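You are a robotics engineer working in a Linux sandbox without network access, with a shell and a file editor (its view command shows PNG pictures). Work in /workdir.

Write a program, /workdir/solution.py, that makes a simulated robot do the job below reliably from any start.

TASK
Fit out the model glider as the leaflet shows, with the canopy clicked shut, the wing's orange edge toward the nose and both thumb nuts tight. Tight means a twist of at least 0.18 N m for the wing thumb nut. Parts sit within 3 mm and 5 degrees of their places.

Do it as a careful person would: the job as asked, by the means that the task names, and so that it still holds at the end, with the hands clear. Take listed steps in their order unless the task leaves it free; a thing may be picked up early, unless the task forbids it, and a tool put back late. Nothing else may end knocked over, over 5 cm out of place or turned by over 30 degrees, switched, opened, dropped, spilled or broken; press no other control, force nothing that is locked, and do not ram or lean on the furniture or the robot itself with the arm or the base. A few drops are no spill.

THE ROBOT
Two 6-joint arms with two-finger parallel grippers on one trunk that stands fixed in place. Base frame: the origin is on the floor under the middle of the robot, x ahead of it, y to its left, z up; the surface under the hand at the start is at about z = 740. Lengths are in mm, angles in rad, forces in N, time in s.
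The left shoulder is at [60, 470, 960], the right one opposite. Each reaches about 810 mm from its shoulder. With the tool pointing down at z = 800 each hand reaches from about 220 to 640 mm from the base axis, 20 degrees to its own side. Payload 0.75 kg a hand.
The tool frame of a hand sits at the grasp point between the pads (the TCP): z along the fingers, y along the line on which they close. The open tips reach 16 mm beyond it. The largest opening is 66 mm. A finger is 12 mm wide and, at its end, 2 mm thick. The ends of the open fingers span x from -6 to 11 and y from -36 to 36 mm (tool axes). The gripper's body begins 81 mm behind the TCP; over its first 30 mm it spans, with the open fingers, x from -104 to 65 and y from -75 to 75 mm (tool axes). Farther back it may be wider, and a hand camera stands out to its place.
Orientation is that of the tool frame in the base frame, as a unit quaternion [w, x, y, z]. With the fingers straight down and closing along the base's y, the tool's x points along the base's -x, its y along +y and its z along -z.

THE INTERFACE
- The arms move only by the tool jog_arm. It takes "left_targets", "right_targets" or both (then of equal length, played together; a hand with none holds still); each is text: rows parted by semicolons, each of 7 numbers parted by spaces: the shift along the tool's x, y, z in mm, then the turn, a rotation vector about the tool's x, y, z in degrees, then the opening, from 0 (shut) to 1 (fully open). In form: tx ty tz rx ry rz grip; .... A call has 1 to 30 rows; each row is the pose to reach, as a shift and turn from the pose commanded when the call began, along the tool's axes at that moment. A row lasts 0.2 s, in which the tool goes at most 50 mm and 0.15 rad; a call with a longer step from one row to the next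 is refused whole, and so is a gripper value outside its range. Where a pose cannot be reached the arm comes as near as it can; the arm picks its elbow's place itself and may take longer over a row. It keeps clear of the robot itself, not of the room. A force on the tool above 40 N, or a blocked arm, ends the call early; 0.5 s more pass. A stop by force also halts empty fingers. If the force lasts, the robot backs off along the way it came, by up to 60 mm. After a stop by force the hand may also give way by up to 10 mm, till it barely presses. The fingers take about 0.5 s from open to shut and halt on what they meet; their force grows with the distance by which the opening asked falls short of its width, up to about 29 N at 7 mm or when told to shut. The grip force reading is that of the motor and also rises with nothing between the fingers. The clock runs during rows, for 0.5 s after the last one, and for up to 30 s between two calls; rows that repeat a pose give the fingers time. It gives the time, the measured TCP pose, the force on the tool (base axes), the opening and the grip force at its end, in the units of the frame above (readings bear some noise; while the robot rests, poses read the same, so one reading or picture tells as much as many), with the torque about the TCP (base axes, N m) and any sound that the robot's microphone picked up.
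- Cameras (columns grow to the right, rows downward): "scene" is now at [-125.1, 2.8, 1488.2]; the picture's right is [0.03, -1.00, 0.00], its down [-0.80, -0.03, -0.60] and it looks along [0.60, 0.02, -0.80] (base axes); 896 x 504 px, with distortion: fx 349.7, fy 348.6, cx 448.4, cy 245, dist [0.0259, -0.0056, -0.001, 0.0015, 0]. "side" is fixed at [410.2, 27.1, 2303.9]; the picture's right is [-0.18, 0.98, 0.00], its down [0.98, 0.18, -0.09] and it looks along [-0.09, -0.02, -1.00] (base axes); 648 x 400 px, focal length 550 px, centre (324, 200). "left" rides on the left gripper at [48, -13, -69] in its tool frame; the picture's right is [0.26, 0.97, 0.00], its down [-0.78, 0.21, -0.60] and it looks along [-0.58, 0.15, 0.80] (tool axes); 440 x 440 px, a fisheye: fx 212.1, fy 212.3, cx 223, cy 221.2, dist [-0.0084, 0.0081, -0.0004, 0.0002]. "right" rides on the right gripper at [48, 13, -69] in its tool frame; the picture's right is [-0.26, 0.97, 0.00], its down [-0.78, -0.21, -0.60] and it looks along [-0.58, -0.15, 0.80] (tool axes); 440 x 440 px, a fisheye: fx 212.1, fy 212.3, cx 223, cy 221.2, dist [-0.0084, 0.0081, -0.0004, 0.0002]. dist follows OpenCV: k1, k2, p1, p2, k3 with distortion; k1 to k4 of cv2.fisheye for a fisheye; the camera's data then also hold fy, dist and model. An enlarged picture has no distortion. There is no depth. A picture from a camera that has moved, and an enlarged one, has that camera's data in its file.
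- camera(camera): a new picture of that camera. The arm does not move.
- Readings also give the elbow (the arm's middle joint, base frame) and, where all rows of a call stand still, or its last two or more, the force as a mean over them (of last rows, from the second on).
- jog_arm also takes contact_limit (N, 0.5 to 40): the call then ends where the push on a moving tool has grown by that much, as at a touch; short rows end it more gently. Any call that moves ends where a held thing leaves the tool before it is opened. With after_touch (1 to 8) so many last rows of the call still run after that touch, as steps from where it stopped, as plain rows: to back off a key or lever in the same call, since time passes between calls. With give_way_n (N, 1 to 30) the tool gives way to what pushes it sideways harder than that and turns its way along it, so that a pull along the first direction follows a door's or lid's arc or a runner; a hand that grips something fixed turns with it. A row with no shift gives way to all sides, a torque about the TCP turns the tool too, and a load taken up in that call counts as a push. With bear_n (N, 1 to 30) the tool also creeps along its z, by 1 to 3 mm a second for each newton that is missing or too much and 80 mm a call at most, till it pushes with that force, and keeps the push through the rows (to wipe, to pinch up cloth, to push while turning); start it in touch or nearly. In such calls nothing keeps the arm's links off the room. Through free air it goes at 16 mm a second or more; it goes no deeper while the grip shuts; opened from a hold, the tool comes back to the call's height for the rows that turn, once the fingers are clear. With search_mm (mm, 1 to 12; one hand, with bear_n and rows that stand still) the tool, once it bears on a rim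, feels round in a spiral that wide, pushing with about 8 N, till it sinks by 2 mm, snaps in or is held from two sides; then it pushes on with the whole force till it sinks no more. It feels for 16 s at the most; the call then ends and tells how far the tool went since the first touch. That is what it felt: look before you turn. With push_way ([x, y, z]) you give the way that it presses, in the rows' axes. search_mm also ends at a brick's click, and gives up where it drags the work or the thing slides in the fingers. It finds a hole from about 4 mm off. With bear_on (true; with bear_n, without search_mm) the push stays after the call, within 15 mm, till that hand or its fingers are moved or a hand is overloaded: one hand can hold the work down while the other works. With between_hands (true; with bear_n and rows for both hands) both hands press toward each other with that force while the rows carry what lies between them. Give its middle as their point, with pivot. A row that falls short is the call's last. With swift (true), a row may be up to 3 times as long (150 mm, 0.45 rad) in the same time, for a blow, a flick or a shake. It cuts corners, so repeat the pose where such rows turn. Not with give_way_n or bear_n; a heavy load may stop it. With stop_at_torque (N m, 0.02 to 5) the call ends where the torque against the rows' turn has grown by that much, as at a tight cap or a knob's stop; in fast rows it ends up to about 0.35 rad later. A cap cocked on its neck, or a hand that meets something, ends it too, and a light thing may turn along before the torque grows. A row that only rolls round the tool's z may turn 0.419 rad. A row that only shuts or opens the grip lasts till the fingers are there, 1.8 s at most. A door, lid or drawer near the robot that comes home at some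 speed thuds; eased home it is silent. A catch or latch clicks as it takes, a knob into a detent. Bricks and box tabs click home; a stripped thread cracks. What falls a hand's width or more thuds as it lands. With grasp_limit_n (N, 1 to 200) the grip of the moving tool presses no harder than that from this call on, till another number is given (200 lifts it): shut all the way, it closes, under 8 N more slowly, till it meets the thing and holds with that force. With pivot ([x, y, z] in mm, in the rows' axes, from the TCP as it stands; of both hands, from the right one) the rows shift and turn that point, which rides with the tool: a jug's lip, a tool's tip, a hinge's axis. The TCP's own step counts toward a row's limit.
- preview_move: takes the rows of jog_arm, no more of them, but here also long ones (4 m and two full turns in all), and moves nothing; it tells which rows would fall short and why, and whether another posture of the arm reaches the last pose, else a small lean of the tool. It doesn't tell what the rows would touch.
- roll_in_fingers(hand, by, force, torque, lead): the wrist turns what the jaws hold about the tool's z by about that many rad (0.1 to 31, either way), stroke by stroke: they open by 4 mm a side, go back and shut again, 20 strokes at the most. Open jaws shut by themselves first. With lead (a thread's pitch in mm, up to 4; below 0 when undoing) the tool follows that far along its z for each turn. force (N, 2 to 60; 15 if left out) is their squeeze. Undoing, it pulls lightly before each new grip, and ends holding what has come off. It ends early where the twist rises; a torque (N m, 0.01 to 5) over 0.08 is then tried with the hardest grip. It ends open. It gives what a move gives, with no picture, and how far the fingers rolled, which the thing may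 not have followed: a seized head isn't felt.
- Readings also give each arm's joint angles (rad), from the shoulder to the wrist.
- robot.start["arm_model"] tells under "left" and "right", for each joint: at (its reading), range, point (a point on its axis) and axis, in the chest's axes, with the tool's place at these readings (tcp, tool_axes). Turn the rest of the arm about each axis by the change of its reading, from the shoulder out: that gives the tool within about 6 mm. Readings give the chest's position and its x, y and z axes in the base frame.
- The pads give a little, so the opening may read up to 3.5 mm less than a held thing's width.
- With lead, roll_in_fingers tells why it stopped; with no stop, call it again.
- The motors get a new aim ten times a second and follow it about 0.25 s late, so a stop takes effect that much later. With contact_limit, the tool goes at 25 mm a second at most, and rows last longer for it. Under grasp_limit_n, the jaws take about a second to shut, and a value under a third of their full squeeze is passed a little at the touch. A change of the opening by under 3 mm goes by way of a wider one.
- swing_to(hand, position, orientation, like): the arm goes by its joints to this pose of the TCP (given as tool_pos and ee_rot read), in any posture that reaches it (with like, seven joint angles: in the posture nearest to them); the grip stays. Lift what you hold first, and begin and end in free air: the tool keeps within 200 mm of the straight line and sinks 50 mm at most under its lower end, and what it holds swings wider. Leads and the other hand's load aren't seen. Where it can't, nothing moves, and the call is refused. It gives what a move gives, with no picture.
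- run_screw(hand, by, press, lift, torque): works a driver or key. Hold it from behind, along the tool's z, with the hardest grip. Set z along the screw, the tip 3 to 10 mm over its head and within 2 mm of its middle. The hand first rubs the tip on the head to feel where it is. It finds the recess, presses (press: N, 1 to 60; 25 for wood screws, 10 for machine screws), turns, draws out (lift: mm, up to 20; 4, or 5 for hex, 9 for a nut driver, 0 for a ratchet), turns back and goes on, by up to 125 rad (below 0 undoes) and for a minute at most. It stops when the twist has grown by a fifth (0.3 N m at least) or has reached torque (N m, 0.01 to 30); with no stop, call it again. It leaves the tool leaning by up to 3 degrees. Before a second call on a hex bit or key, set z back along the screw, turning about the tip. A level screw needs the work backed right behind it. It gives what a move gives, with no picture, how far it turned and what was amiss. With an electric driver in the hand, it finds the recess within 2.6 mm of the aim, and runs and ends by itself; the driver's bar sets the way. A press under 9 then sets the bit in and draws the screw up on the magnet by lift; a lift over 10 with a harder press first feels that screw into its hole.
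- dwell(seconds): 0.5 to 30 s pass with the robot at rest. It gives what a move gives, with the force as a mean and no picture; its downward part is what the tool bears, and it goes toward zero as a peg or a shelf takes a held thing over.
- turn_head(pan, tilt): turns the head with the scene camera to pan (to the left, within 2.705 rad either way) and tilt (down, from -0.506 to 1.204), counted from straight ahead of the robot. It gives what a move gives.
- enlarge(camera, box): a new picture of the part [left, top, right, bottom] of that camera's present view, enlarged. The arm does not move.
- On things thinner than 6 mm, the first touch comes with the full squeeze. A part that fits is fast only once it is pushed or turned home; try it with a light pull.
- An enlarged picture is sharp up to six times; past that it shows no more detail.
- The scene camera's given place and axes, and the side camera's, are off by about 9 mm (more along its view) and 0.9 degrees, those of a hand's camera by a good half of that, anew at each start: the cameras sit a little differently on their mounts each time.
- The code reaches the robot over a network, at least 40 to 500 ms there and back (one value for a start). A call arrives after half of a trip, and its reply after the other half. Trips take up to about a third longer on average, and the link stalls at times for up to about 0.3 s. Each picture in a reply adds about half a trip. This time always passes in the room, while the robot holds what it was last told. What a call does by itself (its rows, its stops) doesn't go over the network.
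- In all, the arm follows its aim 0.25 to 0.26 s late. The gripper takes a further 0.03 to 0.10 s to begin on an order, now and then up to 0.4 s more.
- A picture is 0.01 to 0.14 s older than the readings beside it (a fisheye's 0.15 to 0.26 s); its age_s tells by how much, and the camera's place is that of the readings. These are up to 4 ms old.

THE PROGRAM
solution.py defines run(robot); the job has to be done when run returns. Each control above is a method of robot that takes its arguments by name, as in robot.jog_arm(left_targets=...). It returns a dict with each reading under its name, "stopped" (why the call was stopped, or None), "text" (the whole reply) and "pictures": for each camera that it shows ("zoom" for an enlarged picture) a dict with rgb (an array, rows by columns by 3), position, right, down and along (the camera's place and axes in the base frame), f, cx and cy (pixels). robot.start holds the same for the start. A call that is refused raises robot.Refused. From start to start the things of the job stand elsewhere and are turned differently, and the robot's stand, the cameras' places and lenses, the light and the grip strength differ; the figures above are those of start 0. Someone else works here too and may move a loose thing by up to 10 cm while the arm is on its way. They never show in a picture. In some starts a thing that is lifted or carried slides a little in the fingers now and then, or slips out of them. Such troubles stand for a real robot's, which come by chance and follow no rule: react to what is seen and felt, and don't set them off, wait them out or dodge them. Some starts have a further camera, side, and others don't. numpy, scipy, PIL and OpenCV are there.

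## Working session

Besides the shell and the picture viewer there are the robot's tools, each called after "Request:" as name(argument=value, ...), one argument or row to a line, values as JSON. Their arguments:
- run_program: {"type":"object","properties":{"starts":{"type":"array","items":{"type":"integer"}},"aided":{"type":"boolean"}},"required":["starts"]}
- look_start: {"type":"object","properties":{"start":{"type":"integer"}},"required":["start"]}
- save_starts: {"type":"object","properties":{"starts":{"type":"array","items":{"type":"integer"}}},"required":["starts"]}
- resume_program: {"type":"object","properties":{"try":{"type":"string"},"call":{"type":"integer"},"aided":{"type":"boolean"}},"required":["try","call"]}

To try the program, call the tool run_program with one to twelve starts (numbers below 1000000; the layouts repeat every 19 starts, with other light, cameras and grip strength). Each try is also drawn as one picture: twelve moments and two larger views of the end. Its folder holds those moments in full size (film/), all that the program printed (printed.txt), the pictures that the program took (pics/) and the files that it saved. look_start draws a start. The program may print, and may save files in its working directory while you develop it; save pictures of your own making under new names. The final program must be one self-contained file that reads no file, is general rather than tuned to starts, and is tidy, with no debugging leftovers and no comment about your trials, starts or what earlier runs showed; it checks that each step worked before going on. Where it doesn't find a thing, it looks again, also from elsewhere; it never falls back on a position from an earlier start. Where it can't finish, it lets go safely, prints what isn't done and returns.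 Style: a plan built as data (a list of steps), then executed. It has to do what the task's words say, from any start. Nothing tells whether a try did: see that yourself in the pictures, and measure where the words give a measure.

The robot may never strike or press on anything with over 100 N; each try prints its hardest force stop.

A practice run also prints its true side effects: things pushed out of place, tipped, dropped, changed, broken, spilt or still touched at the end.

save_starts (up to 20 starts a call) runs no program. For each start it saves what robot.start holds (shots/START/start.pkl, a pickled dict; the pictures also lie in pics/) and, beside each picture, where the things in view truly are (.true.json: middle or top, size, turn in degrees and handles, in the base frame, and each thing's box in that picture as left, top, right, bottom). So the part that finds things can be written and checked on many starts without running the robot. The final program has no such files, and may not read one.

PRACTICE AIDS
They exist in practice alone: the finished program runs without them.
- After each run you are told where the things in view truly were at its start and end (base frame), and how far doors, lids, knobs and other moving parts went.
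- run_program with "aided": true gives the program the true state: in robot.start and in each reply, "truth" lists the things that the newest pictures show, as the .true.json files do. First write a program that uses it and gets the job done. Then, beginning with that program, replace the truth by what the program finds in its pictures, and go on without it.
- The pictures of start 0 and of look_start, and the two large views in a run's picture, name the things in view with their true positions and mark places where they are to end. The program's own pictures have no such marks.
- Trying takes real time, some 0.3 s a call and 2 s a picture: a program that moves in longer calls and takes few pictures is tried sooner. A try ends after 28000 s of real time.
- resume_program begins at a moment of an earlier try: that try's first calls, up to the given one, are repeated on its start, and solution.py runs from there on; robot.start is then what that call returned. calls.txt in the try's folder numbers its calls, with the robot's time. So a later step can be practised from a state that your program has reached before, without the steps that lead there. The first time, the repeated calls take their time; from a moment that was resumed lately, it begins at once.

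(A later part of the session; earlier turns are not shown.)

```bash
cd /workdir; cat src/h_routes.py src/i_finding.py
```

```text
# ---------------------------------------------------------------- choosing grasps and paths

PARK = np.array([0.0, -0.25, 1.85, 0.0, 1.5, 0.0])
HOVER = 40.0
ATTITUDES = np.array([turn(Z, yaw) @ turn(Y, np.pi + lean) for yaw in np.arange(0, 360, 15) * DEG for lean in np.arange(-45, 46, 7.5) * DEG])

SIGHT_LINE = np.linspace((22, 0, -62), (44, 0, -124), 6)

Route = namedtuple("Route", "cost hand grasp pick staging")


def strain(hand, poses):
    """What it costs to work at each hand pose; infinite where the hand can't get there from above."""
    joints = hand.calibration.joints(poses)
    room = np.minimum(joint_room(joints), joint_room(hand.calibration.joints(raised(poses, HOVER))) + 0.06)
    tilt = np.arccos(np.clip(-poses[:, 2, 2], -1, 1))
    camera_height = poses[:, 2, :3] @ unit(hand.calibration.mount[:3, 3])
    cost = ((tilt / (50 * DEG)) ** 2 + 1.5 * np.clip((1.1 - joints[:, 2]) / 0.6, 0, None) ** 2
            + np.clip(1 - room / 0.25, 0, None) ** 2 + 2 * np.clip(0.7 - camera_height, 0, None) + 8 * poses[:, 2, 1] ** 2)
    return np.where(room > 0.02, cost, np.inf)


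def working_cost(hand, poses, gaps, relief, lean=27 * DEG):
    """As strain, but also counting how near the hand comes to other things."""
    cost = np.full(len(poses), np.inf)
    open_ones = np.flatnonzero((poses[:, 2, 2] < -0.3) & (np.abs(poses[:, 2, 1]) < np.sin(lean)))
    cost[open_ones] = strain(hand, poses[open_ones])
    open_ones = np.flatnonzero(np.isfinite(cost))
    for batch in np.array_split(open_ones, len(open_ones) // 2000 + 1):
        room = relief.clearance(poses[batch], gaps)
        hidden = relief.above(poses[batch], SIGHT_LINE, 2) < 0
        cost[batch] += np.where(room > 0.5, np.clip(1 - room / 6, 0, None) + hidden, np.inf)
    return cost


def grasp_costs(hand, kind, poses, relief, spare, lean=27 * DEG):
    """Costs of holding a part at each pose, by grasp and symmetry, and the hand's poses for them."""
    hands = poses[:, None, None] @ (kind.symmetries @ np.array([g.hand for g in kind.grasps])[:, None])
    widths = np.array([g.width for g in kind.grasps])
    cost = np.zeros(hands.shape[:3])
    for width in np.unique(widths):
        some = hands[:, widths == width]
        gaps = width, min(width + spare, FULL_GAP)
        cost[:, widths == width] = working_cost(hand, some.reshape(-1, 4, 4), gaps, relief, lean).reshape(some.shape[:3])
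    return cost + np.array([g.cost for g in kind.grasps])[:, None] / 2, hands


def staging_poses(kind, relief):
    """Poses in which a part can be set down on free spots of the board, and the cost of each."""
    spots = np.mgrid[-110:111:20, -400:401:20].reshape(2, -1).T.astype(float)
    ring = lathe([(0, r) for r in np.linspace(0, kind.radius + 22, 6)], sides=24)
    spots = spots[relief.above(np.array([shift(x, y, 0) for x, y in spots]), ring, 1) > -0.5]
    spots = spots[(np.abs(spots) < BOARD_HALF - min(kind.radius, 20) - 5).all(1)]
    chosen = list(spots[np.argsort(np.linalg.norm(spots - (-110, 0), axis=1))[:1]])
    while 0 < len(chosen) < 12:
        apart = np.linalg.norm(spots[:, None] - chosen, axis=2).min(1)
        chosen.append(spots[(apart / (200 + np.linalg.norm(spots - (-110, 0), axis=1))).argmax()])
    options = [(kind.resting(up, yaw, x, y, 0.0), cost) for x, y in chosen for up, cost in kind.rests
               for yaw in ([0] if kind.round and abs(up[2]) == 1 else np.arange(0, 360, 22.5) * DEG)]
    return np.array([T for T, _ in options]).reshape(-1, 4, 4), np.array([cost for _, cost in options])


def plan_route(world, part, goals):
    """The first move of the cheapest way to one of the goals, setting the part down on the way if need be."""
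    relief, kind, hands = world.relief(part), part.kind, list(world.hands.values())
    picks, poses = zip(*(grasp_costs(hand, kind, part.T[None], relief, 10) for hand in hands))
    picks = np.array(picks)[:, 0]
    direct = np.array([grasp_costs(hand, kind, goals, relief, 6)[0].min((0, 2)) for hand in hands])
    onward, stages = direct, None
    if (picks.min(2) + direct).min() > 5:
        stages, extra = staging_poses(kind, relief)
        there = np.array([grasp_costs(hand, kind, stages, relief, 14, 5 * DEG)[0].min(2) for hand in hands])
        for _ in range(3):
            via = there + (3 + extra + (there + onward[:, None]).min((0, 2)))[:, None]
            onward = np.minimum(direct, via.min(1, initial=np.inf))
    total = picks + onward[..., None]
    h, g, s = np.unravel_index(total.argmin(), total.shape)
    if not np.isfinite(total[h, g, s]):
        return None
    staging = None if direct[h, g] <= onward[h, g] else stages[via[h, :, g].argmin()]
    return Route(total[h, g, s], hands[h], kind.grasps[g], poses[h][0, g, s], staging)


def plan_place(hand, goals, costs, relief):
    """Of the poses that look like one of the goals, the best for the part as it is held, or None."""
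    options = (goals[:, None] @ hand.holding.kind.symmetries).reshape(-1, 4, 4)
    cost = working_cost(hand, options @ inverse(hand.hold), (hand.gap, min(hand.gap + 5, FULL_GAP)), relief)
    cost += np.repeat(np.broadcast_to(costs, len(goals)), len(hand.holding.kind.symmetries))
    if not np.isfinite(cost).any():
        return None
    return options[(cost - 0.1 * np.einsum("nij,ij->n", options[:, :3, :3], hand.held_pose()[:3, :3])).argmin()]


def widest_opening(relief, T, width):
    """How far fingers at a pose may open round a thing without touching others."""
    openings = np.minimum(width + np.array([22, 16, 10]), FULL_GAP)
    return next((gap for gap in openings if relief.clearance(T[None], gap)[0] > 1), openings[-1])


def bulk(hand, poses):
    """For each pose, points on the outside of the hand and its forearm."""
    points = np.vstack([BODY_SKIN[::2], SHANK_SKIN[::4], SHANK_SKIN[::4] * (1, -1, 1)])
    elbows = apply(hand.calibration.base(), forward(hand.side, hand.calibration.joints(poses))[1])
    forearms = np.linspace(poses[:, :3, 3] - (WRIST_TO_TCP + TIP[2, 3]) * poses[:, :3, 2], elbows, 10, axis=1)
    return np.hstack([points @ np.swapaxes(poses[:, :3, :3], 1, 2) + poses[:, None, :3, 3]]
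                     + [forearms + 30 * side * axis for axis in (X, Y, Z) for side in (-1, 1)])


def crowding(hand, poses, other, others_poses):
    """What it costs a hand to be at each pose while the other one goes through its own poses."""
    apart = KDTree(bulk(other, others_poses).reshape(-1, 3)).query(bulk(hand, poses), distance_upper_bound=100)[0].min(1)
    return np.where(apart > 25, 3 * np.clip(1 - apart / 100, 0, None), np.inf)


def travel(world, hand, target, relief=None, **options):
    """Takes a hand up, across clear of everything, and down to the target."""
    relief, start, calibration = relief or world.relief(), hand.pose(), hand.calibration
    gaps = hand.gap, options.get("opening", hand.gap)
    for rise in range(0, 250, 20):
        height = max(start[2, 3], target[2, 3]) + rise
        ends = [raised(T, height - T[2, 3]) for T in (start, target)]
        first, last = (np.clip(calibration.joints(T), JOINT_LOW - 0.1, JOINT_HIGH + 0.05) for T in ends)
        across = np.linspace(first, last, 4 + int(np.abs(last - first).max() / 0.05))
        poses = calibration.hand(across)
        room = relief.clearance(poses, gaps).min()
        if hand.holding:
            room = min(room, relief.above(poses @ hand.hold, hand.holding.kind.skin, 2).min())
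        if room > 18:
            break
    legs = [hand.line(start, poses[0]), across, hand.line(poses[-1], target)]
    moving = [leg for leg, before in zip(legs, (hand.joints, first, last)) if np.abs(leg[-1] - before).max() > 0.004]
    if hand.follow(*(moving or legs[-1:]), step=32 if hand.holding else 45, **options):
        raise Trouble(f"the {hand.side} hand was stopped on its way")


def park(world, hand):
    if np.abs(hand.joints - PARK).max() > 0.15:
        travel(world, hand, hand.calibration.hand(PARK))


def make_way_for(world, hand):
    for other in world.hands.values():
        if other is not hand:
            park(world, other)
# ---------------------------------------------------------------- finding the parts

SPOTS = np.array([(x, y, 0.0) for x in (-80, 90) for y in (-410, -260, -90, 90, 260, 410)])
LEVEL = spread((5, 5, 0.4), (0.3, 0.3, 8))
LOOSE = spread(4, 10)
SURE = 0.4
METALS = "gold", "steel"
FREE_TABLE = np.array([(-215, -528), (228, 620)])


def aim_camera(world, point, distance=160.0, hand=None, unlike=()):
    """Brings a hand's camera over a point, from elsewhere than the given places. Returns the hand."""
    poses = shift(point) @ ATTITUDES @ shift(-35, 0, -distance)
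    relief, options = world.relief(), []
    for candidate in [hand] if hand else [h for h in world.hands.values() if not h.holding]:
        eyes = (poses @ candidate.calibration.mount)[:, :3, 3]
        cost = working_cost(candidate, poses, FULL_GAP, relief) + 0.3 * np.abs(candidate.calibration.joints(poses) - candidate.joints).max(1)
        for place in unlike:
            cost += 3 * np.clip(1 - np.linalg.norm(eyes - place, axis=1) / (0.7 * distance + 40), 0, None)
        options.append((cost.min() + np.linalg.norm(point - apply(world.base, SHOULDER[candidate.side])) / 150, candidate, poses[cost.argmin()]))
    cost, hand, target = min(options, key=lambda o: o[0])
    if not np.isfinite(cost):
        raise Trouble("no hand can get a view of that place")
    make_way_for(world, hand)
    travel(world, hand, target, opening=FULL_GAP, rest=1)
    return hand


class Standouts:
    """A map of how a view differs from the level surfaces that should be in it."""
    CELL = 3.0

    def __init__(self, world, view):
        foot = view.at_height(view.centre, 0.0)[0] * 0.4 + view.T[:3, 3] * 0.6
        grid = np.mgrid[-330:331:self.CELL, -330:331:self.CELL].transpose(1, 2, 0) + foot[:2]
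        points = np.c_[grid.reshape(-1, 2), np.full(grid.size // 2, 6.0)]
        self.eye, self.size = view.T[:3, 3], grid.shape[:2]
        self.rays = unit(points - self.eye)
        signal = view.read(view.signal, view.project(points).reshape(grid.shape))
        expected = [Body(part.shape, part.holder) for part in world.parts if part.holder is not None]
        hits = cast(self.eye, self.rays, world.scenery(view) + expected)
        self.points = self.eye + self.rays * hits.depth[:, None]
        beside_fingers = cv2.dilate(np.float32(self.points[:, 2] > 110).reshape(self.size), np.ones((7, 7))).ravel() > 0
        level = view.faces(points, 6) & (hits.normal[:, 2] > 0.5) & ~beside_fingers & (apply(inverse(world.base), self.points)[:, 0] > 176)
        self.bare, self.floor = np.zeros(self.size, np.float32), np.zeros_like(signal)
        for material, trust in (("table", 1), ("wood", 1), ("mat", 1), ("grey", 0.7), ("white", 0.4)):
            surface = cv2.erode(np.float32(level & (hits.colour == COLOURS[material]).all(1)).reshape(self.size), np.ones((3, 3)))
            weight = surface
            for _ in range(4):
                mean = cv2.GaussianBlur(signal * weight[..., None], (0, 0), 12) / (cv2.GaussianBlur(weight, (0, 0), 12)[..., None] + 1e-6)
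                weight = surface / (1 + ((signal - mean) ** 2).sum(2) / 15 ** 2) ** 2
            self.bare += trust * surface
            self.floor += mean * surface[..., None]
        self.change = signal - self.floor
        self.free = level & ((self.points[:, :2] > FREE_TABLE[0]) & (self.points[:, :2] < FREE_TABLE[1])).all(1)

    def explain(self, part):
        covered = cast(self.eye, self.rays, [part]).body.reshape(self.size) == 0
        self.bare *= 1 - cv2.dilate(np.float32(covered), np.ones((7, 7)))

    def merit(self, kind):
        """How much each point of the surfaces stands out in the way that a kind of part would."""
        weights = np.array([0.5, 1, 1], np.float32)
        change = self.change * weights
        if kind.paint in METALS:
            # Metal may have any brightness. Unlike a shadow it has sharp edges.
            near = np.float32(self.bare > 0)[..., None]
            smooth = cv2.GaussianBlur(change * near, (0, 0), 1.5) / (cv2.GaussianBlur(near, (0, 0), 1.5)[..., None] + 1e-6)
            merit = 3 * np.linalg.norm(change - smooth, axis=2)
        else:
            along = (change * unit((CHANNELS @ COLOURS[kind.paint] - self.floor) * weights)).sum(2)
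            merit = np.clip(3 * along - 2 * np.linalg.norm(change, axis=2), 0, None)
        merit = np.float32(np.minimum(merit, 70) * self.bare)
        # What runs on for longer than the part is something else.
        length = int((2 * kind.radius + 45) / self.CELL)
        merit -= np.maximum(*[cv2.morphologyEx(merit, cv2.MORPH_OPEN, np.ones(line)) for line in ((1, length), (length, 1))])
        return cv2.GaussianBlur(merit, (0, 0), 0.6 * kind.girth / self.CELL).ravel() * self.free

    def places(self, kind, count, least):
        merit, places = self.merit(kind), []
        while len(places) < count and merit.max() > least:
            places.append(self.points[merit.argmax()])
            merit[np.linalg.norm(self.points - places[-1], axis=1) < 1.5 * kind.girth + 8] = 0
        return places


def has_paint(world, part, view):
    """Whether the picture has the part's colour where the part is believed to be."""
    eye, bodies = view.T[:3, 3], world.scenery(view, part)
    points = apply(part.T, part.kind.centre + np.concatenate([s * (part.kind.skin - part.kind.centre) for s in (0.3, 0.55, 0.8)]))
    points = points[view.faces(points)]
    hits = cast(eye, unit(points - eye), bodies)
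    materials = np.array([solid.material for solid in part.shape.solids])
    own = (hits.body == len(bodies) - 1) & (materials[hits.solid % len(materials)] == part.kind.paint)
    if own.sum() < 3:
        return False
    light, *tint = view.read(view.signal, view.project(points[own])).mean(0)
    if part.kind.paint in ("black", "white", "steel"):
        return np.hypot(*tint) < 0.3 * light + 18 and dict(black=light < 130, white=light > 110, steel=light > 35)[part.kind.paint]
    return np.hypot(*tint) > 14 and angle_between(np.array(tint), (CHANNELS @ COLOURS[part.kind.paint])[1:]) < 40 * DEG


def floors(world, points, below, *but):
    """The height of whatever lies under each point and is lower than a limit."""
    tops = np.array([solid.top(body.T, *points.T[:2]) for body in world.standing(*but) for solid in body.shape.solids])
    return np.where(tops < below, tops, -1e3).max(0, initial=-BOARD_THICKNESS)


def hovering(world, part):
    """How far the part is believed to be above what it should rest on."""
    points, middle = apply(part.T, part.shape.corners), part.middle()
    return (points[:, 2] - floors(world, 0.8 * points + 0.2 * middle, middle[2] + 6, part)).min()


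def refine(world, part, view, reach):
    """Fits a loose part to a picture, lying flat if that does about as well as leaning. Returns how likely the fit is."""
    def likelihood(information, reaches):
        return world.fit_part(part, view, information, reaches) - 0.03 * np.clip(abs(hovering(world, part)) - 1.5, 0, 6)

    scale = view.scale(part.middle())[0]
    results = [(likelihood(LOOSE, (max(reach * scale, 12), max(1.2 * scale, 6), 3)) - 0.08, part.T)]
    middle = part.middle()
    ups = np.array([S[:3, :3] @ up for S in part.kind.symmetries for up, _ in part.kind.rests]) @ part.T[:3, :3].T
    if ups[:, 2].max() > np.cos(20 * DEG):
        part.T = shift(middle) @ pose(swing_onto(ups[ups[:, 2].argmax()], Z)) @ shift(-middle) @ part.T
        sight = middle - view.T[:3, 3]
        part.T = shift(-hovering(world, part) * sight / min(sight[2], -30)) @ part.T
        results.append((likelihood(LEVEL, (max(2 * scale, 10), 6, 3)), part.T))
    likely, part.T = max(results, key=lambda r: r[0])
    middle = part.middle()[None]
    taken = any(body.shape.depth_inside(apply(inverse(body.T), middle), 4) > 0 for body in world.standing(part, world.board))
    return likely * has_paint(world, part, view) * (not taken)


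def sort_out(world, part, view):
    """Refines a part's pose, also trying the turns that are easily mixed up. Returns how likely the best is."""
    believed, results = part.T, []
    for number, mix_up in enumerate([np.eye(4)] + part.kind.mix_ups):
        part.T = believed @ mix_up
        likely = refine(world, part, view, 5)
        results.append((likely - 0.02 * bool(number) - part.kind.oddness(part.T), likely, part.T))
    _, likely, part.T = max(results, key=lambda r: r[0])
    return likely


def guess_poses(world, part, view, place, stances, count):
    """Unlike poses in which the part's outline best matches a place in a view, with one of some directions up."""
    kind, pixel, guesses, chosen = part.kind, view.project(place), [], []
    gradients = Gradients(view, kind.grain * view.scale(place)[0])
    around = floors(world, lathe([(0, 1), (0, 14)], place, sides=6), place[2] + 15, part)
    for floor in np.unique(around.round())[-2:]:
        for up in stances:
            for yaw in kind.yaws(up, (15 if kind.radius < 40 else 7.5) * DEG):
                height = apply(kind.resting(up, yaw, 0, 0, floor), kind.centre)[2]
                part.T = kind.resting(up, yaw, *view.at_height(pixel, height)[0, :2], floor)
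                score, offset = gradients.slide(Edges(view, part, [world.table, world.board, *view.masks, part], 60))
                guesses.append((score, kind.resting(up, yaw, *view.at_height(pixel + offset, height)[0, :2], floor)))
    for _, guess in sorted(guesses, key=lambda g: -g[0]):
        if len(chosen) < count and all(kind.differ(guess, T) for T in chosen):
            chosen.append(guess)
    return chosen


def recognise(world, part, view, place):
    """Tries a part in all the ways it can lie or lean at a place in a view. Returns how likely the best is."""
    results = []
    for stances in ([up for up, _ in part.kind.rests], part.kind.leans):
        for part.T in guess_poses(world, part, view, place, stances, 4):
            results.append((refine(world, part, view, 3 * part.kind.grain), part.T))
        likely, part.T = max(results, key=lambda r: r[0])
        if not 0.12 < likely < 0.68:
            break
    return sort_out(world, part, view) if likely > SURE - 0.15 else likely


def check_holders(world, view):
    """Looks for parts in those of the kit's holders that a view shows."""
    for part in world.parts:
        if part.holder is not None and view.faces(apply(part.holder, part.kind.centre), 30)[0]:
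            part.T, part.holder = part.holder, None
            if world.fit_part(part, view, LEVEL, (10, 5, 3)) * has_paint(world, part, view) < SURE:
                part.lose(part.middle())


def search_view(world, hand, view, wanted, keen=False):
    """Looks for lost parts in the hand's present view; if keen, at faint hints too."""
    check_holders(world, view)
    wanted = [part for part in wanted if part.T is None and part.holder is None]
    standouts, closeups, tried = Standouts(world, view) if wanted else None, [], set()

    def closeup(place, kind):
        for close in closeups:
            if close.faces(lathe([(10, kind.radius + 8)], place, sides=8)).all():
                return close
        closeups.append(world.zoom(hand, view, place, kind.radius + 30))
        return closeups[-1]

    for part in sorted(wanted, key=lambda p: (p.kind.paint in METALS, -p.kind.radius)):
        for place in standouts.places(part.kind, 3, 10 if keen else 17 if part.kind.paint in METALS else 22):
            if (part.name, *place) not in tried:
                tried.add((part.name, *place))
                if recognise(world, part, view if part.name == "wing" else closeup(place, part.kind), place) > SURE:
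                    standouts.explain(part)
                    break
                part.T = None


def find_kit(world):
    """Finds the board, then each camera's place on its hand and each hand's place over the board."""
    robot = world.robot
    picture = robot.start["pictures"]["scene"]
    glances = [(0, 0.95), (0.25, 1.1), (-0.25, 0.8), (0, 1.2)]
    while not world.find_board(picture):
        if not glances:
            raise Trouble("the kit's board isn't in sight")
        pan, tilt = glances.pop(0)
        robot.turn_head(pan=pan, tilt=tilt)
        picture = robot.camera(camera="scene")["pictures"]["scene"]
    for hand, side in zip(world.hands.values(), (1, -1)):
        shots = []
        for spot in ((0, side * 130, 0), (-40, side * 330, 0)):
            aim_camera(world, np.array(spot, float), 190, hand)
            shots.append((world.snap(hand), hand.joints))
        if not world.find_fingers(hand, [view for view, _ in shots]):
            raise Trouble(f"the {hand.side} hand's camera doesn't show its fingers")
        for view, joints in shots:
            hand.calibration.moved(np.abs(joints - hand.joints))
            hand.joints = joints
            check_holders(world, world.look(hand, view))
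    left, right = (hand.calibration.base() for hand in world.hands.values())
    world.base = nudge(left, twist_between(left, right) / 2)


def find_glider(world):
    """Looks at the glider from above, and searches its surroundings if it has been moved."""
    view = world.look(aim_camera(world, apply(world.fuselage.T, (0, 0, 50))))
    if world.seen is not None and world.seen > 0.38:
        return
    glider, results = world.glider(), []
    before = [body.T for body in glider]
    for x, y in itertools.product(range(-105, 106, 35), repeat=2):
        for body, T in zip(glider, before):
            body.T = shift(x, y, 0) @ T
        fit([(view, glider[:1], world.scenery(view))], [unknown(glider, spread((20, 20, 0.03), (0.03, 0.03, 10)))], (35, 15, 6, 3), 6)
        results.append((world.glider_support(view) or 0, [body.T for body in glider]))
    support, poses = max(results, key=lambda r: r[0])
    for body, T in zip(glider, poses if support > 0.35 else before):
        body.T = T
    world.disturb(3, 2)
    if support <= 0.35:
        raise Trouble("can't find the glider")


def find_parts(world, wanted=None):
    """Looks over the table till the wanted parts are found, going round a second time from elsewhere."""
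    wanted = wanted or world.parts
    unvisited, eyes, here = [(0, spot) for spot in SPOTS] + [(1, spot) for spot in SPOTS], {}, None
    while unvisited:
        lost = [part for part in wanted if part.T is None]
        if not lost:
            return
        here = lost[0].last_seen if here is None else here
        unvisited.sort(key=lambda u: 1000 * u[0] + min(np.linalg.norm(u[1] - p.last_seen) for p in lost) + 0.5 * np.linalg.norm(u[1] - here))
        here = unvisited.pop(0)[1]
        hand = aim_camera(world, here, unlike=eyes.get(tuple(here), ()))
        view = world.look(hand)
        eyes[tuple(here)] = [view.T[:3, 3]]
        search_view(world, hand, view, [part for part in world.parts if part.T is None])
    if any(part.T is None for part in wanted):
        raise Trouble("can't find the " + ", ".join(part.name for part in wanted if part.T is None))


def confirm(world, hand, part):
    """Measures a loose part from close by, and looks around for it if it isn't there any more."""
    view, middle = world.look(hand), part.middle()
    close = view if part.name == "wing" else world.zoom(hand, view, middle, part.kind.radius + 18)
    likely = world.fit_part(part, close, LEVEL, (20, 8, 3)) if part.in_holder() else sort_out(world, part, close)
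    if likely < SURE + 0.1:
        likely, part.T = max((likely, part.T), (recognise(world, part, close, middle), part.T), key=lambda r: r[0])
    if likely < SURE:
        part.lose(middle)
        search_view(world, hand, view, [part])
    return likely >= SURE
```

```bash
cd /workdir; cat src/b_models.py dev/e9.py dev/mock.py dev/lg.sh
```

```text
# ---------------------------------------------------------------- the kit and the hands

COLOURS = dict(wood=(200, 160, 100), table=(150, 143, 136), white=(220, 215, 205), grey=(70, 70, 70),
               mat=(48, 47, 46), black=(35, 33, 32), hole=(25, 22, 20), finger=(22, 20, 18), orange=(205, 90, 30),
               red=(170, 35, 30), blue=(55, 85, 160), green=(50, 120, 65), gold=(200, 165, 75), steel=(128, 124, 116))
FISHEYE_FIELD = 1.06
TABLE_HEIGHT = 740
BOARD_HALF = np.array([135, 430])
BOARD_THICKNESS = 12

TABLE = Shape(("table", box(-222, 500, -535, 740, -40, -BOARD_THICKNESS - 0.02)),
              ("mat", box(-195, 163, -200, 177, -20, -BOARD_THICKNESS - 0.01)))
BOARD = Shape(
    ("wood", box(-135, 135, -429.5, 429.5, -BOARD_THICKNESS, 0, 1.5)),
    *[("black", box(-128, -72, y - 5, y + 5, 0, 10, 1)) for y in (-110, 110)],
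    *[("black", box(x - 5, x + 5, -295, -245, 0, 10, 1)) for x in (0, 80)],
    ("grey", box(-110, -70, -410, -310, 0, 10)),
    *[("hole", disc((-90, y, 10), 5.1)) for y in (-390, -330)],
    ("black", box(75, 105, 310, 322, 0, 50, 1.5)),
    ("steel", lathe([(322, 5.5), (344, 5.5)], (90, 0, 34), Y, 12)))

# The platform that the robot stands on, in the base frame.
PLATFORM = Shape(("grey", box(-400, 174, -600, 600, TABLE_HEIGHT, 835)))

DECK = 75
AXIS = 57.7


def below_deck(corners):
    return np.minimum(corners, (np.inf, np.inf, DECK - 0.3))


FUSELAGE = Shape(
    ("grey", box(-45, 45, -70, 110, 0, 14, 1.5)),
    ("black", box(-6, 6, -5, 50, 14, 40, 1)),
    ("white", below_deck(lathe([(-30, 23.8), (153.5, 23.8), (172, 16.1)], (0, 0, AXIS), Y, 32))),
    ("white", below_deck(np.vstack([lathe([(-30, 23)], (0, 0, AXIS), Y), lathe([(-84, 10)], (0, 0, 63), Y)]))),
    ("white", np.vstack([lathe([(-84, 10)], (0, 0, 63), Y), lathe([(-180, 8)], (0, 0, 64), Y)])),
    ("steel", lathe([(172, 6), (195, 6), (196, 5)], (0, 0, AXIS), Y)),
    ("white", box(-21.5, 21.5, 30, 152, DECK - 8, DECK - 0.2)),
    *[("white", box(x, x + 3, 41, 148, DECK - 0.2, 82.8)) for x in (-16.5, 13.5)],
    *[("white", box(-13.5, 13.5, y, y + 3, DECK - 0.2, 82.8)) for y in (41, 73, 117, 145)],
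    ("white", box(-46, 46, -34, 24, 69, DECK, 1.5)),
    *[("steel", lathe([(DECK, 3), (98, 3), (99, 2)], (x, -5, 0), sides=12)) for x in (-30, 30)],
    ("white", box(-14, 14, -178, -128, 68, DECK, 1.5)),
    *[("steel", lathe([(DECK, 2.5), (94, 2.5), (95, 1.5)], (0, y, 0), sides=12)) for y in (-165, -141)])

WING = Shape(
    ("white", slab(rounded([(-60, -28.2), (60, -28.2), (180, -12.3), (180, 28), (-180, 28), (-180, -12.3)],
                           [0, 0, 11.6, 18.8, 18.8, 11.6]), 0, 9, 2.9, 2.9)),
    ("orange", box(-157.5, 157.5, 19, 28.3, -0.3, 9.3, 2)),
    *[("orange", box(x, x + 24, -15, 21, 8, 9.2)) for x in (-132, 108)],
    *[("hole", disc((x, 0, 9), 3.3)) for x in (-30, 30)],
    *[("hole", disc((x, 8, 9), 4.2)) for x in (-152, 152)])
TAILPLANE = Shape(
    ("white", slab(rounded(rectangle(-65, 65, -23, 23), 11.6), 0, 8, 2.4, 2.4)),
    *[("hole", disc((0, y, z), 2.6)) for y in (-12, 12) for z in (0.25, 8)])
FIN = Shape(
    ("orange", box(-6.4, 6.4, -23, 23, 0, 13.5)),
    ("orange", slab(rounded([(-23, 12.5), (23, 12.5), (-6, 75), (-30, 75)], [0, 0, 3.6, 3.6]),
                    -3.2, 3.2, 1.5, 1.5)[:, [2, 0, 1]]))
NOSE = Shape(
    ("orange", lathe([(0, 16.1), (16.4, 16.1), (26, 15.3), (36, 12.9), (45, 8.6), (51.4, 2.8)], sides=24)),
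    ("hole", disc((0, 0, 0.25), 6.3)))
CANOPY = Shape(("black", slab(rounded(rectangle(-20, 20, -57, 57), 8.5), 0, 32, 0, 7)))
NUT = Shape(
    ("red", lathe([(5, 12.9), (15, 12.9)], sides=24)),
    ("red", lathe([(0, 7), (5, 7)], sides=12)),
    *[("hole", disc((0, 0, z), 3.2)) for z in (0.25, 15)])
SENSOR = Shape(
    ("steel", lathe([(0, 3), (1, 4), (8, 4)], sides=12)),
    ("steel", lathe([(8, 9.8), (20, 9.8)], sides=6)),
    ("steel", lathe([(20, 8), (29, 8), (30, 7)], sides=16)),
    ("green", lathe([(22, 8.15), (27.5, 8.15)], sides=16)),
    ("brass", lathe([(30, 3), (36, 3)], sides=12)))


def block(material, length):
    return Shape((material, box(-13, 13, -length / 2, length / 2, 0, 24)), fillet=1.1)


# A hand's pose is that of the point midway between its fingertips, with the tool's axes.
TIP = shift(3.6, 0, 15)


def frustum(near, far):
    """Corners between two cross-sections of a finger, each as (x0, x1, y0, y1, z) in the tool frame."""
    return np.array([(x, y, s[4]) for s in (near, far) for x in s[:2] for y in s[2:4]]) - TIP[:3, 3]


FINGER = frustum((-1.3, 8.6, 0, 1.6, 16), (-20.4, 18.5, 5.2, 24, -35))
KNUCKLE = frustum((-20.5, 18.6, 5.1, 24.1, -34), (-30, 32, 6, 29, -48)), frustum((-30, 32, 6, 29, -48), (-27, 27, 7, 29, -81))


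def finger_pair(gap, *solids):
    return Shape(*[("finger", (corners + (0, gap / 2, 0)) * (1, side, 1)) for corners in solids for side in (-1, 1)])


def skin(corners, spacing):
    """Points on the surface of a solid with eight corners that are ordered like those of a frustum."""
    c = np.reshape(corners, (2, 2, 2, 3))
    counts = [int(np.linalg.norm(np.diff(c, axis=k), axis=-1).max() / spacing) + 2 for k in range(3)]
    grid = np.stack(np.meshgrid(*[np.linspace(0, 1, n) for n in counts], indexing="ij"), -1).reshape(-1, 3)
    a, b, d = (np.c_[1 - t, t] for t in grid[((grid == 0) | (grid == 1)).any(1)].T)
    return np.einsum("ni,nj,nk,ijkc->nc", a, b, d, c)


FINGER_SKIN = skin(frustum((-1.3, 8.6, 0, 1.6, 16), (-8.8, 12.5, 2, 10.4, -4)), 5)
SHANK_SKIN = np.vstack([skin(frustum((-8.8, 12.5, 2, 10.4, -4), (-20.4, 18.5, 5.2, 24, -35)), 10),
                        skin(KNUCKLE[1], 14)])
BODY_SKIN = np.vstack([skin(frustum((-30, 30, -75, 75, -79), (-38, 38, -75, 75, -115)), 20),
                       skin(frustum((44, 67, -24, 24, -66), (44, 69, -24, 24, -92)), 20),
                       skin(frustum((-108, -68, -23, 23, -96), (-122, -40, -23, 23, -145)), 20),
                       skin(frustum((-45, 35, -35, 35, -130), (-45, 45, -40, 40, -235)), 30)])
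BACKDROP = Shape(("table", box(-900, 900, -900, 900, 150, 160)))
def twist_z(hand): return float(hand.torque@hand.as_read(Z))
def st(tag,hand,*more): log(tag,'tz %.3f'%twist_z(hand),'T',r2(hand.torque),'F',fx(hand),'roll %.3f'%hand.roll_angle(),'p',r1(hand.pose()[:3,3]),'gap',hand.gap,*more)
def tighten_x(world,seat,mode):
    nut=occupant(world,seat)
    if nut is None:
        nut=min([p for p in world.parts if p.name=='nut' and not p.seat],key=lambda p:np.linalg.norm((p.last_seen if p.T is None else p.middle())[:2]-world.seat_pose(seat)[:2,3])); nut.T,nut.seat=world.seat_pose(seat),seat
    hand,grips=plan_strokes(world,nut); make_way_for(world,hand)
    log('strokes',hand.side,len(grips),'lean',angle_between(grips[0][:3,2],-Z)/DEG)
    out=5.0
    travel(world,hand,world.seat_pose(seat,22)@grips[0],opening=NUT_OPENING,rest=1)
    total=0
    for k in range(16):
        seen=measure_seating(world,hand,nut); out=np.clip(seen.out,0,8) if seen.support>.3 else out
        hand.go(world.seat_pose(seat,out+1)@grips[0],step=7,rest=1)
        if k==0: world.look(hand)
        start=world.seat_pose(seat,out)@grips[0]
        hand.settle(start,unit(start[:3,1]),0.9,4)
        if mode=='rif':
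            st('before',hand); r=hand.call('roll_in_fingers',hand=hand.side,by=6.3,lead=1.0,torque=0.25,force=20); hand.opening=hand.gap; st('RIF',hand); hand.grip(NUT_OPENING); world.disturb()
            hand.go(world.seat_pose(seat,out+1)@pose(hand.pose()[:3,:3],(0,0,10)),step=7) if 0 else None
            travel(world,hand,world.seat_pose(seat,22)@grips[0],opening=NUT_OPENING,rest=1)
            if r and 'twist' in r+str(ROB.calls[-3][3]['text']): break
            if r or k>5: break
            continue
        hand.grip(0); st('gripped',hand)
        if hand.gap<15: raise Trouble('missed')
        path=hand.calibration.joints(world.seat_pose(seat,out)@grips); path=path+hand.joints-path[0]; stopped=None
        parts=np.array_split(path[1:],3 if len(path)>20 else 2); R0=hand.pose()
        for some in parts:
            R0=hand.pose(); stopped=hand.follow(some,step=7,free=False,stop_at_torque=0.1); total+=-twist_between(R0,hand.pose())[5]; st('turned',hand,'total %.2f'%total)
            if stopped: break
        if stopped:
            for j in range(30 if mode=='strip' else 16):
                i=np.abs(path-hand.joints).max(1).argmin()
                if i>=len(path)-1 and j>3: break
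                c=apply(hand.calibration.base(),(0,0,0)); axis=hand.as_read(Z); centre=hand.aim[:3,3]+hand.as_read(world.seat_pose(seat,10+out)[:3,3]-(hand.pose()@inverse(TIP))[:3,3])
                s=hand.command([shift(centre)@turn(axis,-0.05)@shift(-centre)@hand.aim],rest=2); st('step',hand,s)
                if s or abs(twist_z(hand))>(0.9 if mode=='strip' else 0.33): break
            done=abs(twist_z(hand))>0.25
            world.disturb(); world.look(hand); hand.relax(); st('relaxed',hand)
        hand.grip(NUT_OPENING); st('opened',hand); world.disturb()
        if stopped and done: break
        i=np.abs(path-hand.joints).max(1).argmin()
        hand.follow(hand.calibration.joints(world.seat_pose(seat,out+2)@grips[:i+1][::-1]),step=7,rest=1)
    hand.go(raised(hand.pose(),30),step=10); hand.grip(66); measure_seating(world,hand,nut)
def S(seat): return (seat.name,fit_to_seat,(seat,))
def T(seat,mode): return ('tighten '+mode,tighten_x,(seat,mode))
KIT=[('kit',find_kit,()),('cheat',cheat,())]; FIND=[('kit',find_kit,()),('parts',find_parts,())]
BL=[S(s) for s in BLOCK_SEATS]+[S(CANOPY_SEAT)]; N0,N1=NUT_SEATS
ORDER={0:FIND+BL,4:FIND+BL,6:FIND+BL,12:FIND+BL,
  8:KIT+[S(CANOPY_SEAT),S(NOSE_SEAT),S(TAILPLANE_SEAT),S(FIN_SEAT)],
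  9:KIT+[S(CANOPY_SEAT),S(NOSE_SEAT),S(TAILPLANE_SEAT),S(FIN_SEAT)],
  19:KIT+[S(WING_SEAT),S(N0),T(N0,'rif'),S(N1),T(N1,'own')],
  7:KIT+[S(WING_SEAT),S(N0),T(N0,'own'),S(N1),T(N1,'strip')],
  1:KIT+[S(WING_SEAT),S(N0),T(N0,'own'),S(SENSOR_SEATS[0])],
  14:KIT+[S(WING_SEAT),S(N0),T(N0,'own')],
  3:KIT+[S(WING_SEAT)]+[S(s) for s in SENSOR_SEATS],
  11:KIT+[S(WING_SEAT)]+[S(s) for s in SENSOR_SEATS]}
if os.getcwd().startswith('/tmp'): ORDER={7:KIT+[T(N0,'own')],14:KIT+[T(N0,'rif')]}
def run(robot): run_steps(robot,ORDER[START])
# dry run: ideal arm, flat rendered pictures, no contact
import sys,os,pickle; sys.path.insert(0,'/workdir'); K=int(sys.argv[1]); os.makedirs(f'/tmp/mock_start{K}',exist_ok=True); os.chdir(f'/tmp/mock_start{K}'); os.system('rm -rf log.txt ck')
from solution import *
import solution
class Mock:
    class Refused(Exception): pass
    def __init__(s):
        s.start=pickle.load(open(f'/workdir/shots/{K%19}/start.pkl','rb')); s.t=0; s.h={k:Hand(s,k,[]) for k in('left','right')}
        s.aim={k:h.aim for k,h in s.h.items()}; s.gap=dict(left=66.,right=66.); s.mount={k:inverse(h.read_pose)@View(s.start['pictures'][k]).given for k,h in s.h.items()}
        s.base=shift(-true_board(K)); s.parts=true_parts(K)+[Part(k,T) for k,T in HOLDERS.items()]; s.held={}; s.fus=Body(FUSELAGE,shift(10,0,0))
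        for p in s.parts:
            if getattr(p,'tilt',0)>45: p.T=p.kind.resting(-Z if p.tilt>150 else Y if p.name=='sensor' else X,0.4,*p.middle()[:2],0 if (np.abs(p.middle()[:2])<BOARD_HALF).all() else -12)
        if os.environ.get('NUT'): [p for p in s.parts if p.name=='nut'][0].T=s.fus.T@NUT_SEATS[0].T@shift(0,0,5); [p for p in s.parts if p.name=='wing'][0].T=s.fus.T@WING_SEAT.T; s.k=0
    def T(s,k): return forward(k,backward(k,s.aim[k])+SAG)[0]
    def H(s,k): return s.base@s.T(k)@TIP
    def reply(s):
        r=dict(stopped=None,heard='snap',text='t: 0',t=s.t,pictures={})
        for k in s.h: T=s.T(k); r.update({k+'_tool_pos':T[:3,3],k+'_ee_rot':np.roll(Rotation.from_matrix(T[:3,:3]).as_quat(),1),k+'_joint angles':np.insert(backward(k,T),2,0),k+'_finger_gap':s.gap[k],k+'_wrist_force':[0,0,0],k+'_wrist_torque':[0,0,0]})
        if getattr(s,'k',0)>4: r.update(left_wrist_torque=[0,0,.3],right_wrist_torque=[0,0,.3])
        return r
    def jog_arm(s,**k):
        for h in s.h:
            if h+'_targets' in k:
                rows=np.array([r.split() for r in k[h+'_targets'].split(';')],float); assert len(rows)<=30
                D=[np.eye(4)]+[screw(np.r_[r[:3],r[3:6]*DEG]) for r in rows]
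                for a,b in zip(D,D[1:]): d=twist_between(a,b); assert np.linalg.norm(d[:3])<=50 and np.linalg.norm(d[3:5])<=.15 and np.linalg.norm(d[3:])<=.419,d
                want=rows[-1,6]*66; width=0
                if h in s.held and want>s.gap[h]: del s.held[h]
                if h not in s.held and want<1 and s.gap[h]>5:
                    for p in s.parts+[s.fus]:
                        ys=[y for y in np.arange(-33,33,.5) if p.shape.depth_inside(apply(inverse(p.T)@s.H(h),[(0,y,-1.0)]),0.01)>0]
                        if ys: s.held[h]=([(q,inverse(s.H(h))@q.T) for q in ([p] if p is not s.fus else [])],np.ptp(ys)); break
                s.aim[h]=s.aim[h]@D[-1]; s.gap[h]=s.held[h][1] if h in s.held else want; s.t+=.2*len(rows)+.7
                if h in s.held:
                    for q,D in s.held[h][0]: q.T=s.H(h)@D
        r=s.reply()
        if 'stop_at_torque' in k:
            s.k+=1
            if s.k>4: r['stopped']='torque'; r.update(left_wrist_torque=[0,0,.3],right_wrist_torque=[0,0,.3])
        return r
    def render(s,p):
        v=View(p); v.T=s.base@v.given; g=np.mgrid[0:440,0:440][::-1].reshape(2,-1).T
        bodies=[Body(TABLE,np.eye(4)),Body(BOARD,np.eye(4)),s.fus]+s.parts+[Body(finger_pair(s.gap[k],FINGER,*KNUCKLE),s.H(k)) for k in s.h]
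        h=cast(v.T[:3,3],v.rays(g),bodies); c=np.where(np.isnan(h.colour),np.where(h.body[:,None]<0,90,120),h.colour)*(0.75+0.25*(h.normal@unit(np.array([-.3,.2,1]))))[:,None]
        p['rgb']=cv2.GaussianBlur(c.reshape(440,440,3).astype(np.float32),(0,0),.8).clip(0,255).astype(np.uint8); return p
    def pic(s,camera):
        p=dict(s.start['pictures'][camera])
        if camera in s.h: T=s.T(camera)@s.mount[camera]; p.update(position=T[:3,3],right=T[:3,0],down=T[:3,1],along=T[:3,2])
        return p
    def camera(s,camera): p=s.pic(camera); return dict(stopped=None,text='',pictures={camera:s.render(p) if camera in s.h else p})
    def enlarge(s,camera,box):
        p=s.pic(camera)
        if camera in s.h:
            v=View(p); v.T=np.eye(4); r=v.rays(np.array(box).reshape(2,2)); r=r[:,:2]/r[:,2:]; f=440/np.ptp(r,axis=0).max(); c=220-f*r.mean(0)
            p={k:p[k] for k in('rgb','position','right','down','along')}; p.update(f=f,cx=c[0],cy=c[1]); p=s.render(p)
        return dict(stopped=None,text='',pictures={'zoom':p})
    def __getattr__(s,n): return lambda **k:s.reply()
run(Mock())
#!/bin/bash
grep -v -E "TEXT stop" /workdir/runs/$1/log.txt | sed -E 's/ +/ /g; s/; the commanded pose is now the measured one/; CMD=M/; s/jog_arm stopped in //; s/ \(the readings are from after the stop\)//; s/np.float64//g'
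```

```bash
cd /workdir; for d in runs/013_*; do echo $d $(tail -1 $d/log.txt); done; nproc; free -g; df -h /workdir | tail -1; dev/lg.sh 013_start4 | grep -n -A32 "===== battery 0" | cut -c1-200
```

```text
runs/013_start0 [136 304] wall 835.94 591.13 159.81
runs/013_start1 [504 1030] wall 2336.27 2127.89 173.64
runs/013_start11 [419 806] wall 1996.71 1655.7 279.13
runs/013_start12 [992 1913] wall 4520.34 3443.23 941.92
runs/013_start14 [260 457] wall 1041.26 977.93 38.14
runs/013_start19 [244 539] wall 1225.93 1159.46 38.86
runs/013_start3 [624 1426] wall 3296.56 2417.18 761.26
runs/013_start4 [585 1288] wall 2984.44 2332.3 506.87
runs/013_start6 [337 665] wall 1703.76 1227.89 336.84
runs/013_start7 [586 1018] wall 2457.1 2383.02 55.79
runs/013_start8 [184 294] wall 784.52 737.21 33.5
runs/013_start9 [209 351] wall 1000.61 938.45 37.79
2
               total        used        free      shared  buff/cache   available
Mem:               3           0           3           0           0           3
Swap:              0           0           0
/dev/vda        252G  4.6G   77G   6% /
368:[381 940] ===== battery 0
369-[381 940] plan_route battery 0.31 left z [-.00 .00 -1.00] w 26 stage None
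370-[383 946] see l d [-0.2 0.2 -0.3 0.1 0.1 0.1] fus [-0.3 0.1 -0.1] sup 0.49
371-[384 946] confirm battery True [-90.7 320.2 12] up[.00 .00 1.00] 0.56
372-[387 951] see l d [-0.1 0.1 -0.2 0 0 0] fus [-0.2 0.1 -0.1] sup 0.23
373-[388 954] creep l [1.4 -1.3 -0.6 0.2 0.6 0] [-3.6 3.3 3.1]
374-[389 955] creep l [-1.4 -0.4 -1.9 0.4 1.3 0] [-5.8 4.4 2.5]
375-[390 957] creep l [1.8 -1.3 1.3 0.3 0.5 0] [0.3 -0.5 -5.4]
376-[391 958] grip 0.0 25.0 [-88.7 318.5 15.4]
377-[392 960] pick_up battery True gap 25.0 [-1.6 0.6 -6.3]
378-[395 964] see l d [0.3 0.5 0 0.1 0 0.1] fus [-0.1 0.2 -0.1] sup 0.51 hold [0.2 1.5 0.6 0.1 -0.7 0.2] 0.72
379-[395 964] look [-2.9 -1.9 24.7] rot [0.5 -0.8 -0.1] F [-1.2 2.2 1.4]
380-[397 969] creep l [-0.2 -0.7 0.5 -0.7 0.8 0] [-1.3 0.5 1.2]
381-[399 969] see l d [0.1 0.3 -0.3 0 0.1 0] fus [-0.1 0.1 0] sup 0.54 hold [0 -0.2 -0.3 -0.3 0.3 -0.3] 0.59
382-[399 969] look [-0.7 -2.5 11.9] rot [-1 1 -0.4] F [-1.3 0.5 1.2]
383-[400 973] creep l [1.6 1.2 1.3 -0.6 1 -0.2] [-0.8 1.3 2.9]
384-[401 974] creep l [0.7 2.6 -0.3 -0.1 1.2 0.2] [-1.7 3.8 1.4]
385-[402 976] creep l [0.7 0.6 -2.1 -0.6 1.2 0.3] [0.2 -1.5 1.9]
386-[403 978] creep l [0.3 -0.2 -1.5 -0.8 1.4 -0.1] [9 -11.3 -1.3]
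387-[403 978] line_up [-0.1 -0.4 8.5] rot [-0.8 1.4 -0.1] F [9 -11.3 -1.3]
388-[404 981] creep l [0.1 1.3 3.1 -0.5 1.6 0] [-6 7.3 2.1]
389-[406 981] see l d [0.1 0.1 0.1 0 0 0] fus [-0.1 0.1 0.1] sup 0.54 hold [0 0.1 0.2 0.1 -0.2 0.2] 0.58
390-[406 981] look [-0.7 -1 6.2] rot [-0.5 1.2 0.2] F [-6 7.3 2.1]
391-[407 1001] TEXT the left tool went since the first touch: [-2.3, -1.0, -0.6]
392-[407 1001] feel_for_mouth [0.1 -0.3 -0.4] rot [-1.4 -0.4 2.3] F [0.9 0.5 7.5]
393-[409 1001] see l d [-0.1 0.1 0.3 0 0 0] fus [0.5 -1.4 0.9] sup 0.52 hold [0.2 -0.2 -0.3 0.1 0 -0.2] 0.75
394-[409 1001] look [0.3 -0.7 -0.6] rot [-1.2 -0.5 1.3] F [0.9 0.5 7.5]
395-[410 1004] push l 2.0 [9.1 94 89.7] [12.4 -7 10]
396-[412 1004] see l d [0 0 0.1 0 0 0] fus [0.5 -1.5 1] sup 0.52 hold [-0.1 0.3 0.3 0.6 -0.2 0.1] 0.78
397-[412 1004] look [0.2 -0.4 -0.3] rot [-0.6 -0.8 1.4] F [12.4 -7 10]
398-[413 1007] push_home [0 2 0] rot [-0.6 -0.6 1.2] F [7.4 -0.6 7.2]
399-[414 1009] grip 49.0 49.6 [-3.9 87.5 86]
400-[416 1012] grip 66.0 65.9 [-22.2 82.6 118.6]
```

```bash
cd /workdir; cat src/a_geometry.py | head -110; grep -n "^def \|^class \|    def " src/c_vision.py
```

```text
"""Fits out the model glider as the leaflet shows.

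The kit, its parts and the grippers are described as convex solids. Fitting their edges to the
pictures tells where the parts lie, how they sit in the fingers and where the hands truly are.
Lengths are in mm. The kit frame has its origin in the middle of the board's top, x away from the
robot, y toward the glider's nose and z up.
"""
import itertools
import re
from collections import namedtuple

import cv2
import numpy as np
from scipy.linalg import block_diag
from scipy.spatial import ConvexHull, KDTree
from scipy.spatial.transform import Rotation

X, Y, Z = np.eye(3)
DEG = np.pi / 180


# ---------------------------------------------------------------- rigid motions

def skew(v):
    return np.array([[0, -v[2], v[1]], [v[2], 0, -v[0]], [-v[1], v[0], 0.0]])


def rotation(vector):
    return cv2.Rodrigues(np.asarray(vector, float))[0]


def rotvec(R):
    return Rotation.from_matrix(R[:3, :3]).as_rotvec()


def pose(R=None, p=(0, 0, 0)):
    T = np.eye(4)
    if R is not None:
        T[:3, :3] = R[:3, :3]
    T[:3, 3] = p
    return T


def shift(*p):
    return pose(None, np.ravel(p))


def turn(axis, angle):
    return pose(rotation(np.asarray(axis, float) * angle))


def inverse(T):
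    return pose(T[:3, :3].T, -T[:3, :3].T @ T[:3, 3])


def apply(T, points):
    return np.asarray(points, float) @ T[:3, :3].T + T[:3, 3]


def nudge(T, twist):
    """T shifted by twist[:3] and turned about its own origin by twist[3:], in the outer axes."""
    return pose(rotation(twist[3:]) @ T[:3, :3], T[:3, 3] + twist[:3])


def twist_between(A, B):
    """The twist that nudges A onto B."""
    return np.r_[B[:3, 3] - A[:3, 3], rotvec(B[:3, :3] @ A[:3, :3].T)]


def raised(T, by):
    return shift(0, 0, by) @ T


def unit(v):
    return v / np.maximum(np.linalg.norm(v, axis=-1, keepdims=True), 1e-12)


def angle_between(a, b):
    return float(np.arccos(np.clip(unit(a) @ unit(b), -1, 1)))


def swing_onto(a, b):
    """The least rotation that takes direction a to direction b."""
    axis = np.cross(a, b)
    if np.linalg.norm(axis) < 1e-9:
        axis = np.cross(a, np.eye(3)[np.argmin(np.abs(a))])
    return rotation(unit(axis) * angle_between(a, b))


def wrap(angle, period=2 * np.pi):
    return (angle + period / 2) % period - period / 2


# ---------------------------------------------------------------- solids

def rounded(corners, radius, steps=3):
    """Outline of a convex polygon (anticlockwise) with its corners rounded."""
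    corners = np.asarray(corners, float)
    radii = np.broadcast_to(radius, len(corners))
    outline = []
    for before, here, after, r in zip(np.roll(corners, 1, 0), corners, np.roll(corners, -1, 0), radii):
        a, b = unit(here - before), unit(after - here)
        start = np.arctan2(-a[0], a[1])
        bend = wrap(np.arctan2(-b[0], b[1]) - start)
        centre = here + unit(b - a) * r / np.cos(bend / 2)
        angles = start + bend * np.linspace(0, 1, steps + 1 if r else 1)
        outline += list(centre + r * np.c_[np.cos(angles), np.sin(angles)])
    return np.array(outline)


6:class View:
9:    def __init__(self, picture, T=None):
22:    def pixels(self, points):
37:    def project(self, points):
40:    def scale(self, points):
46:    def rays(self, pixels):
59:    def at_height(self, pixels, z):
64:    def shows(self, pixels, margin=3):
70:    def faces(self, points, margin=3):
74:    def read(self, image, pixels):
84:def cast(eye, rays, bodies):
108:def likeness(steps, contrasts):
117:class Edges:
120:    def __init__(self, view, body, bodies, most=400, spacing=3.0):
155:    def keep(self, which):
159:    def keep_visible(self, bodies):
176:    def search(self, reach):
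194:    def slopes(self, unknowns):
201:    def matches(self):
208:    def support(self):
214:class Gradients:
217:    def __init__(self, view, cell):
223:    def slide(self, edges):
240:def spread(shift_mm, turn_deg, axes=np.eye(3)):
246:def unknown(things, information):
251:class Matching:
258:    def __init__(self, edges, unknowns, reach):
266:    def nearest(self, steps, tolerance, some=slice(None)):
274:    def surprise(self, steps):
278:    def score(self, steps, tolerance, some=slice(None)):
282:    def starts(self, count):
291:    def solve(self, tries):
306:def fit(sights, unknowns, reaches, tries=16):
```

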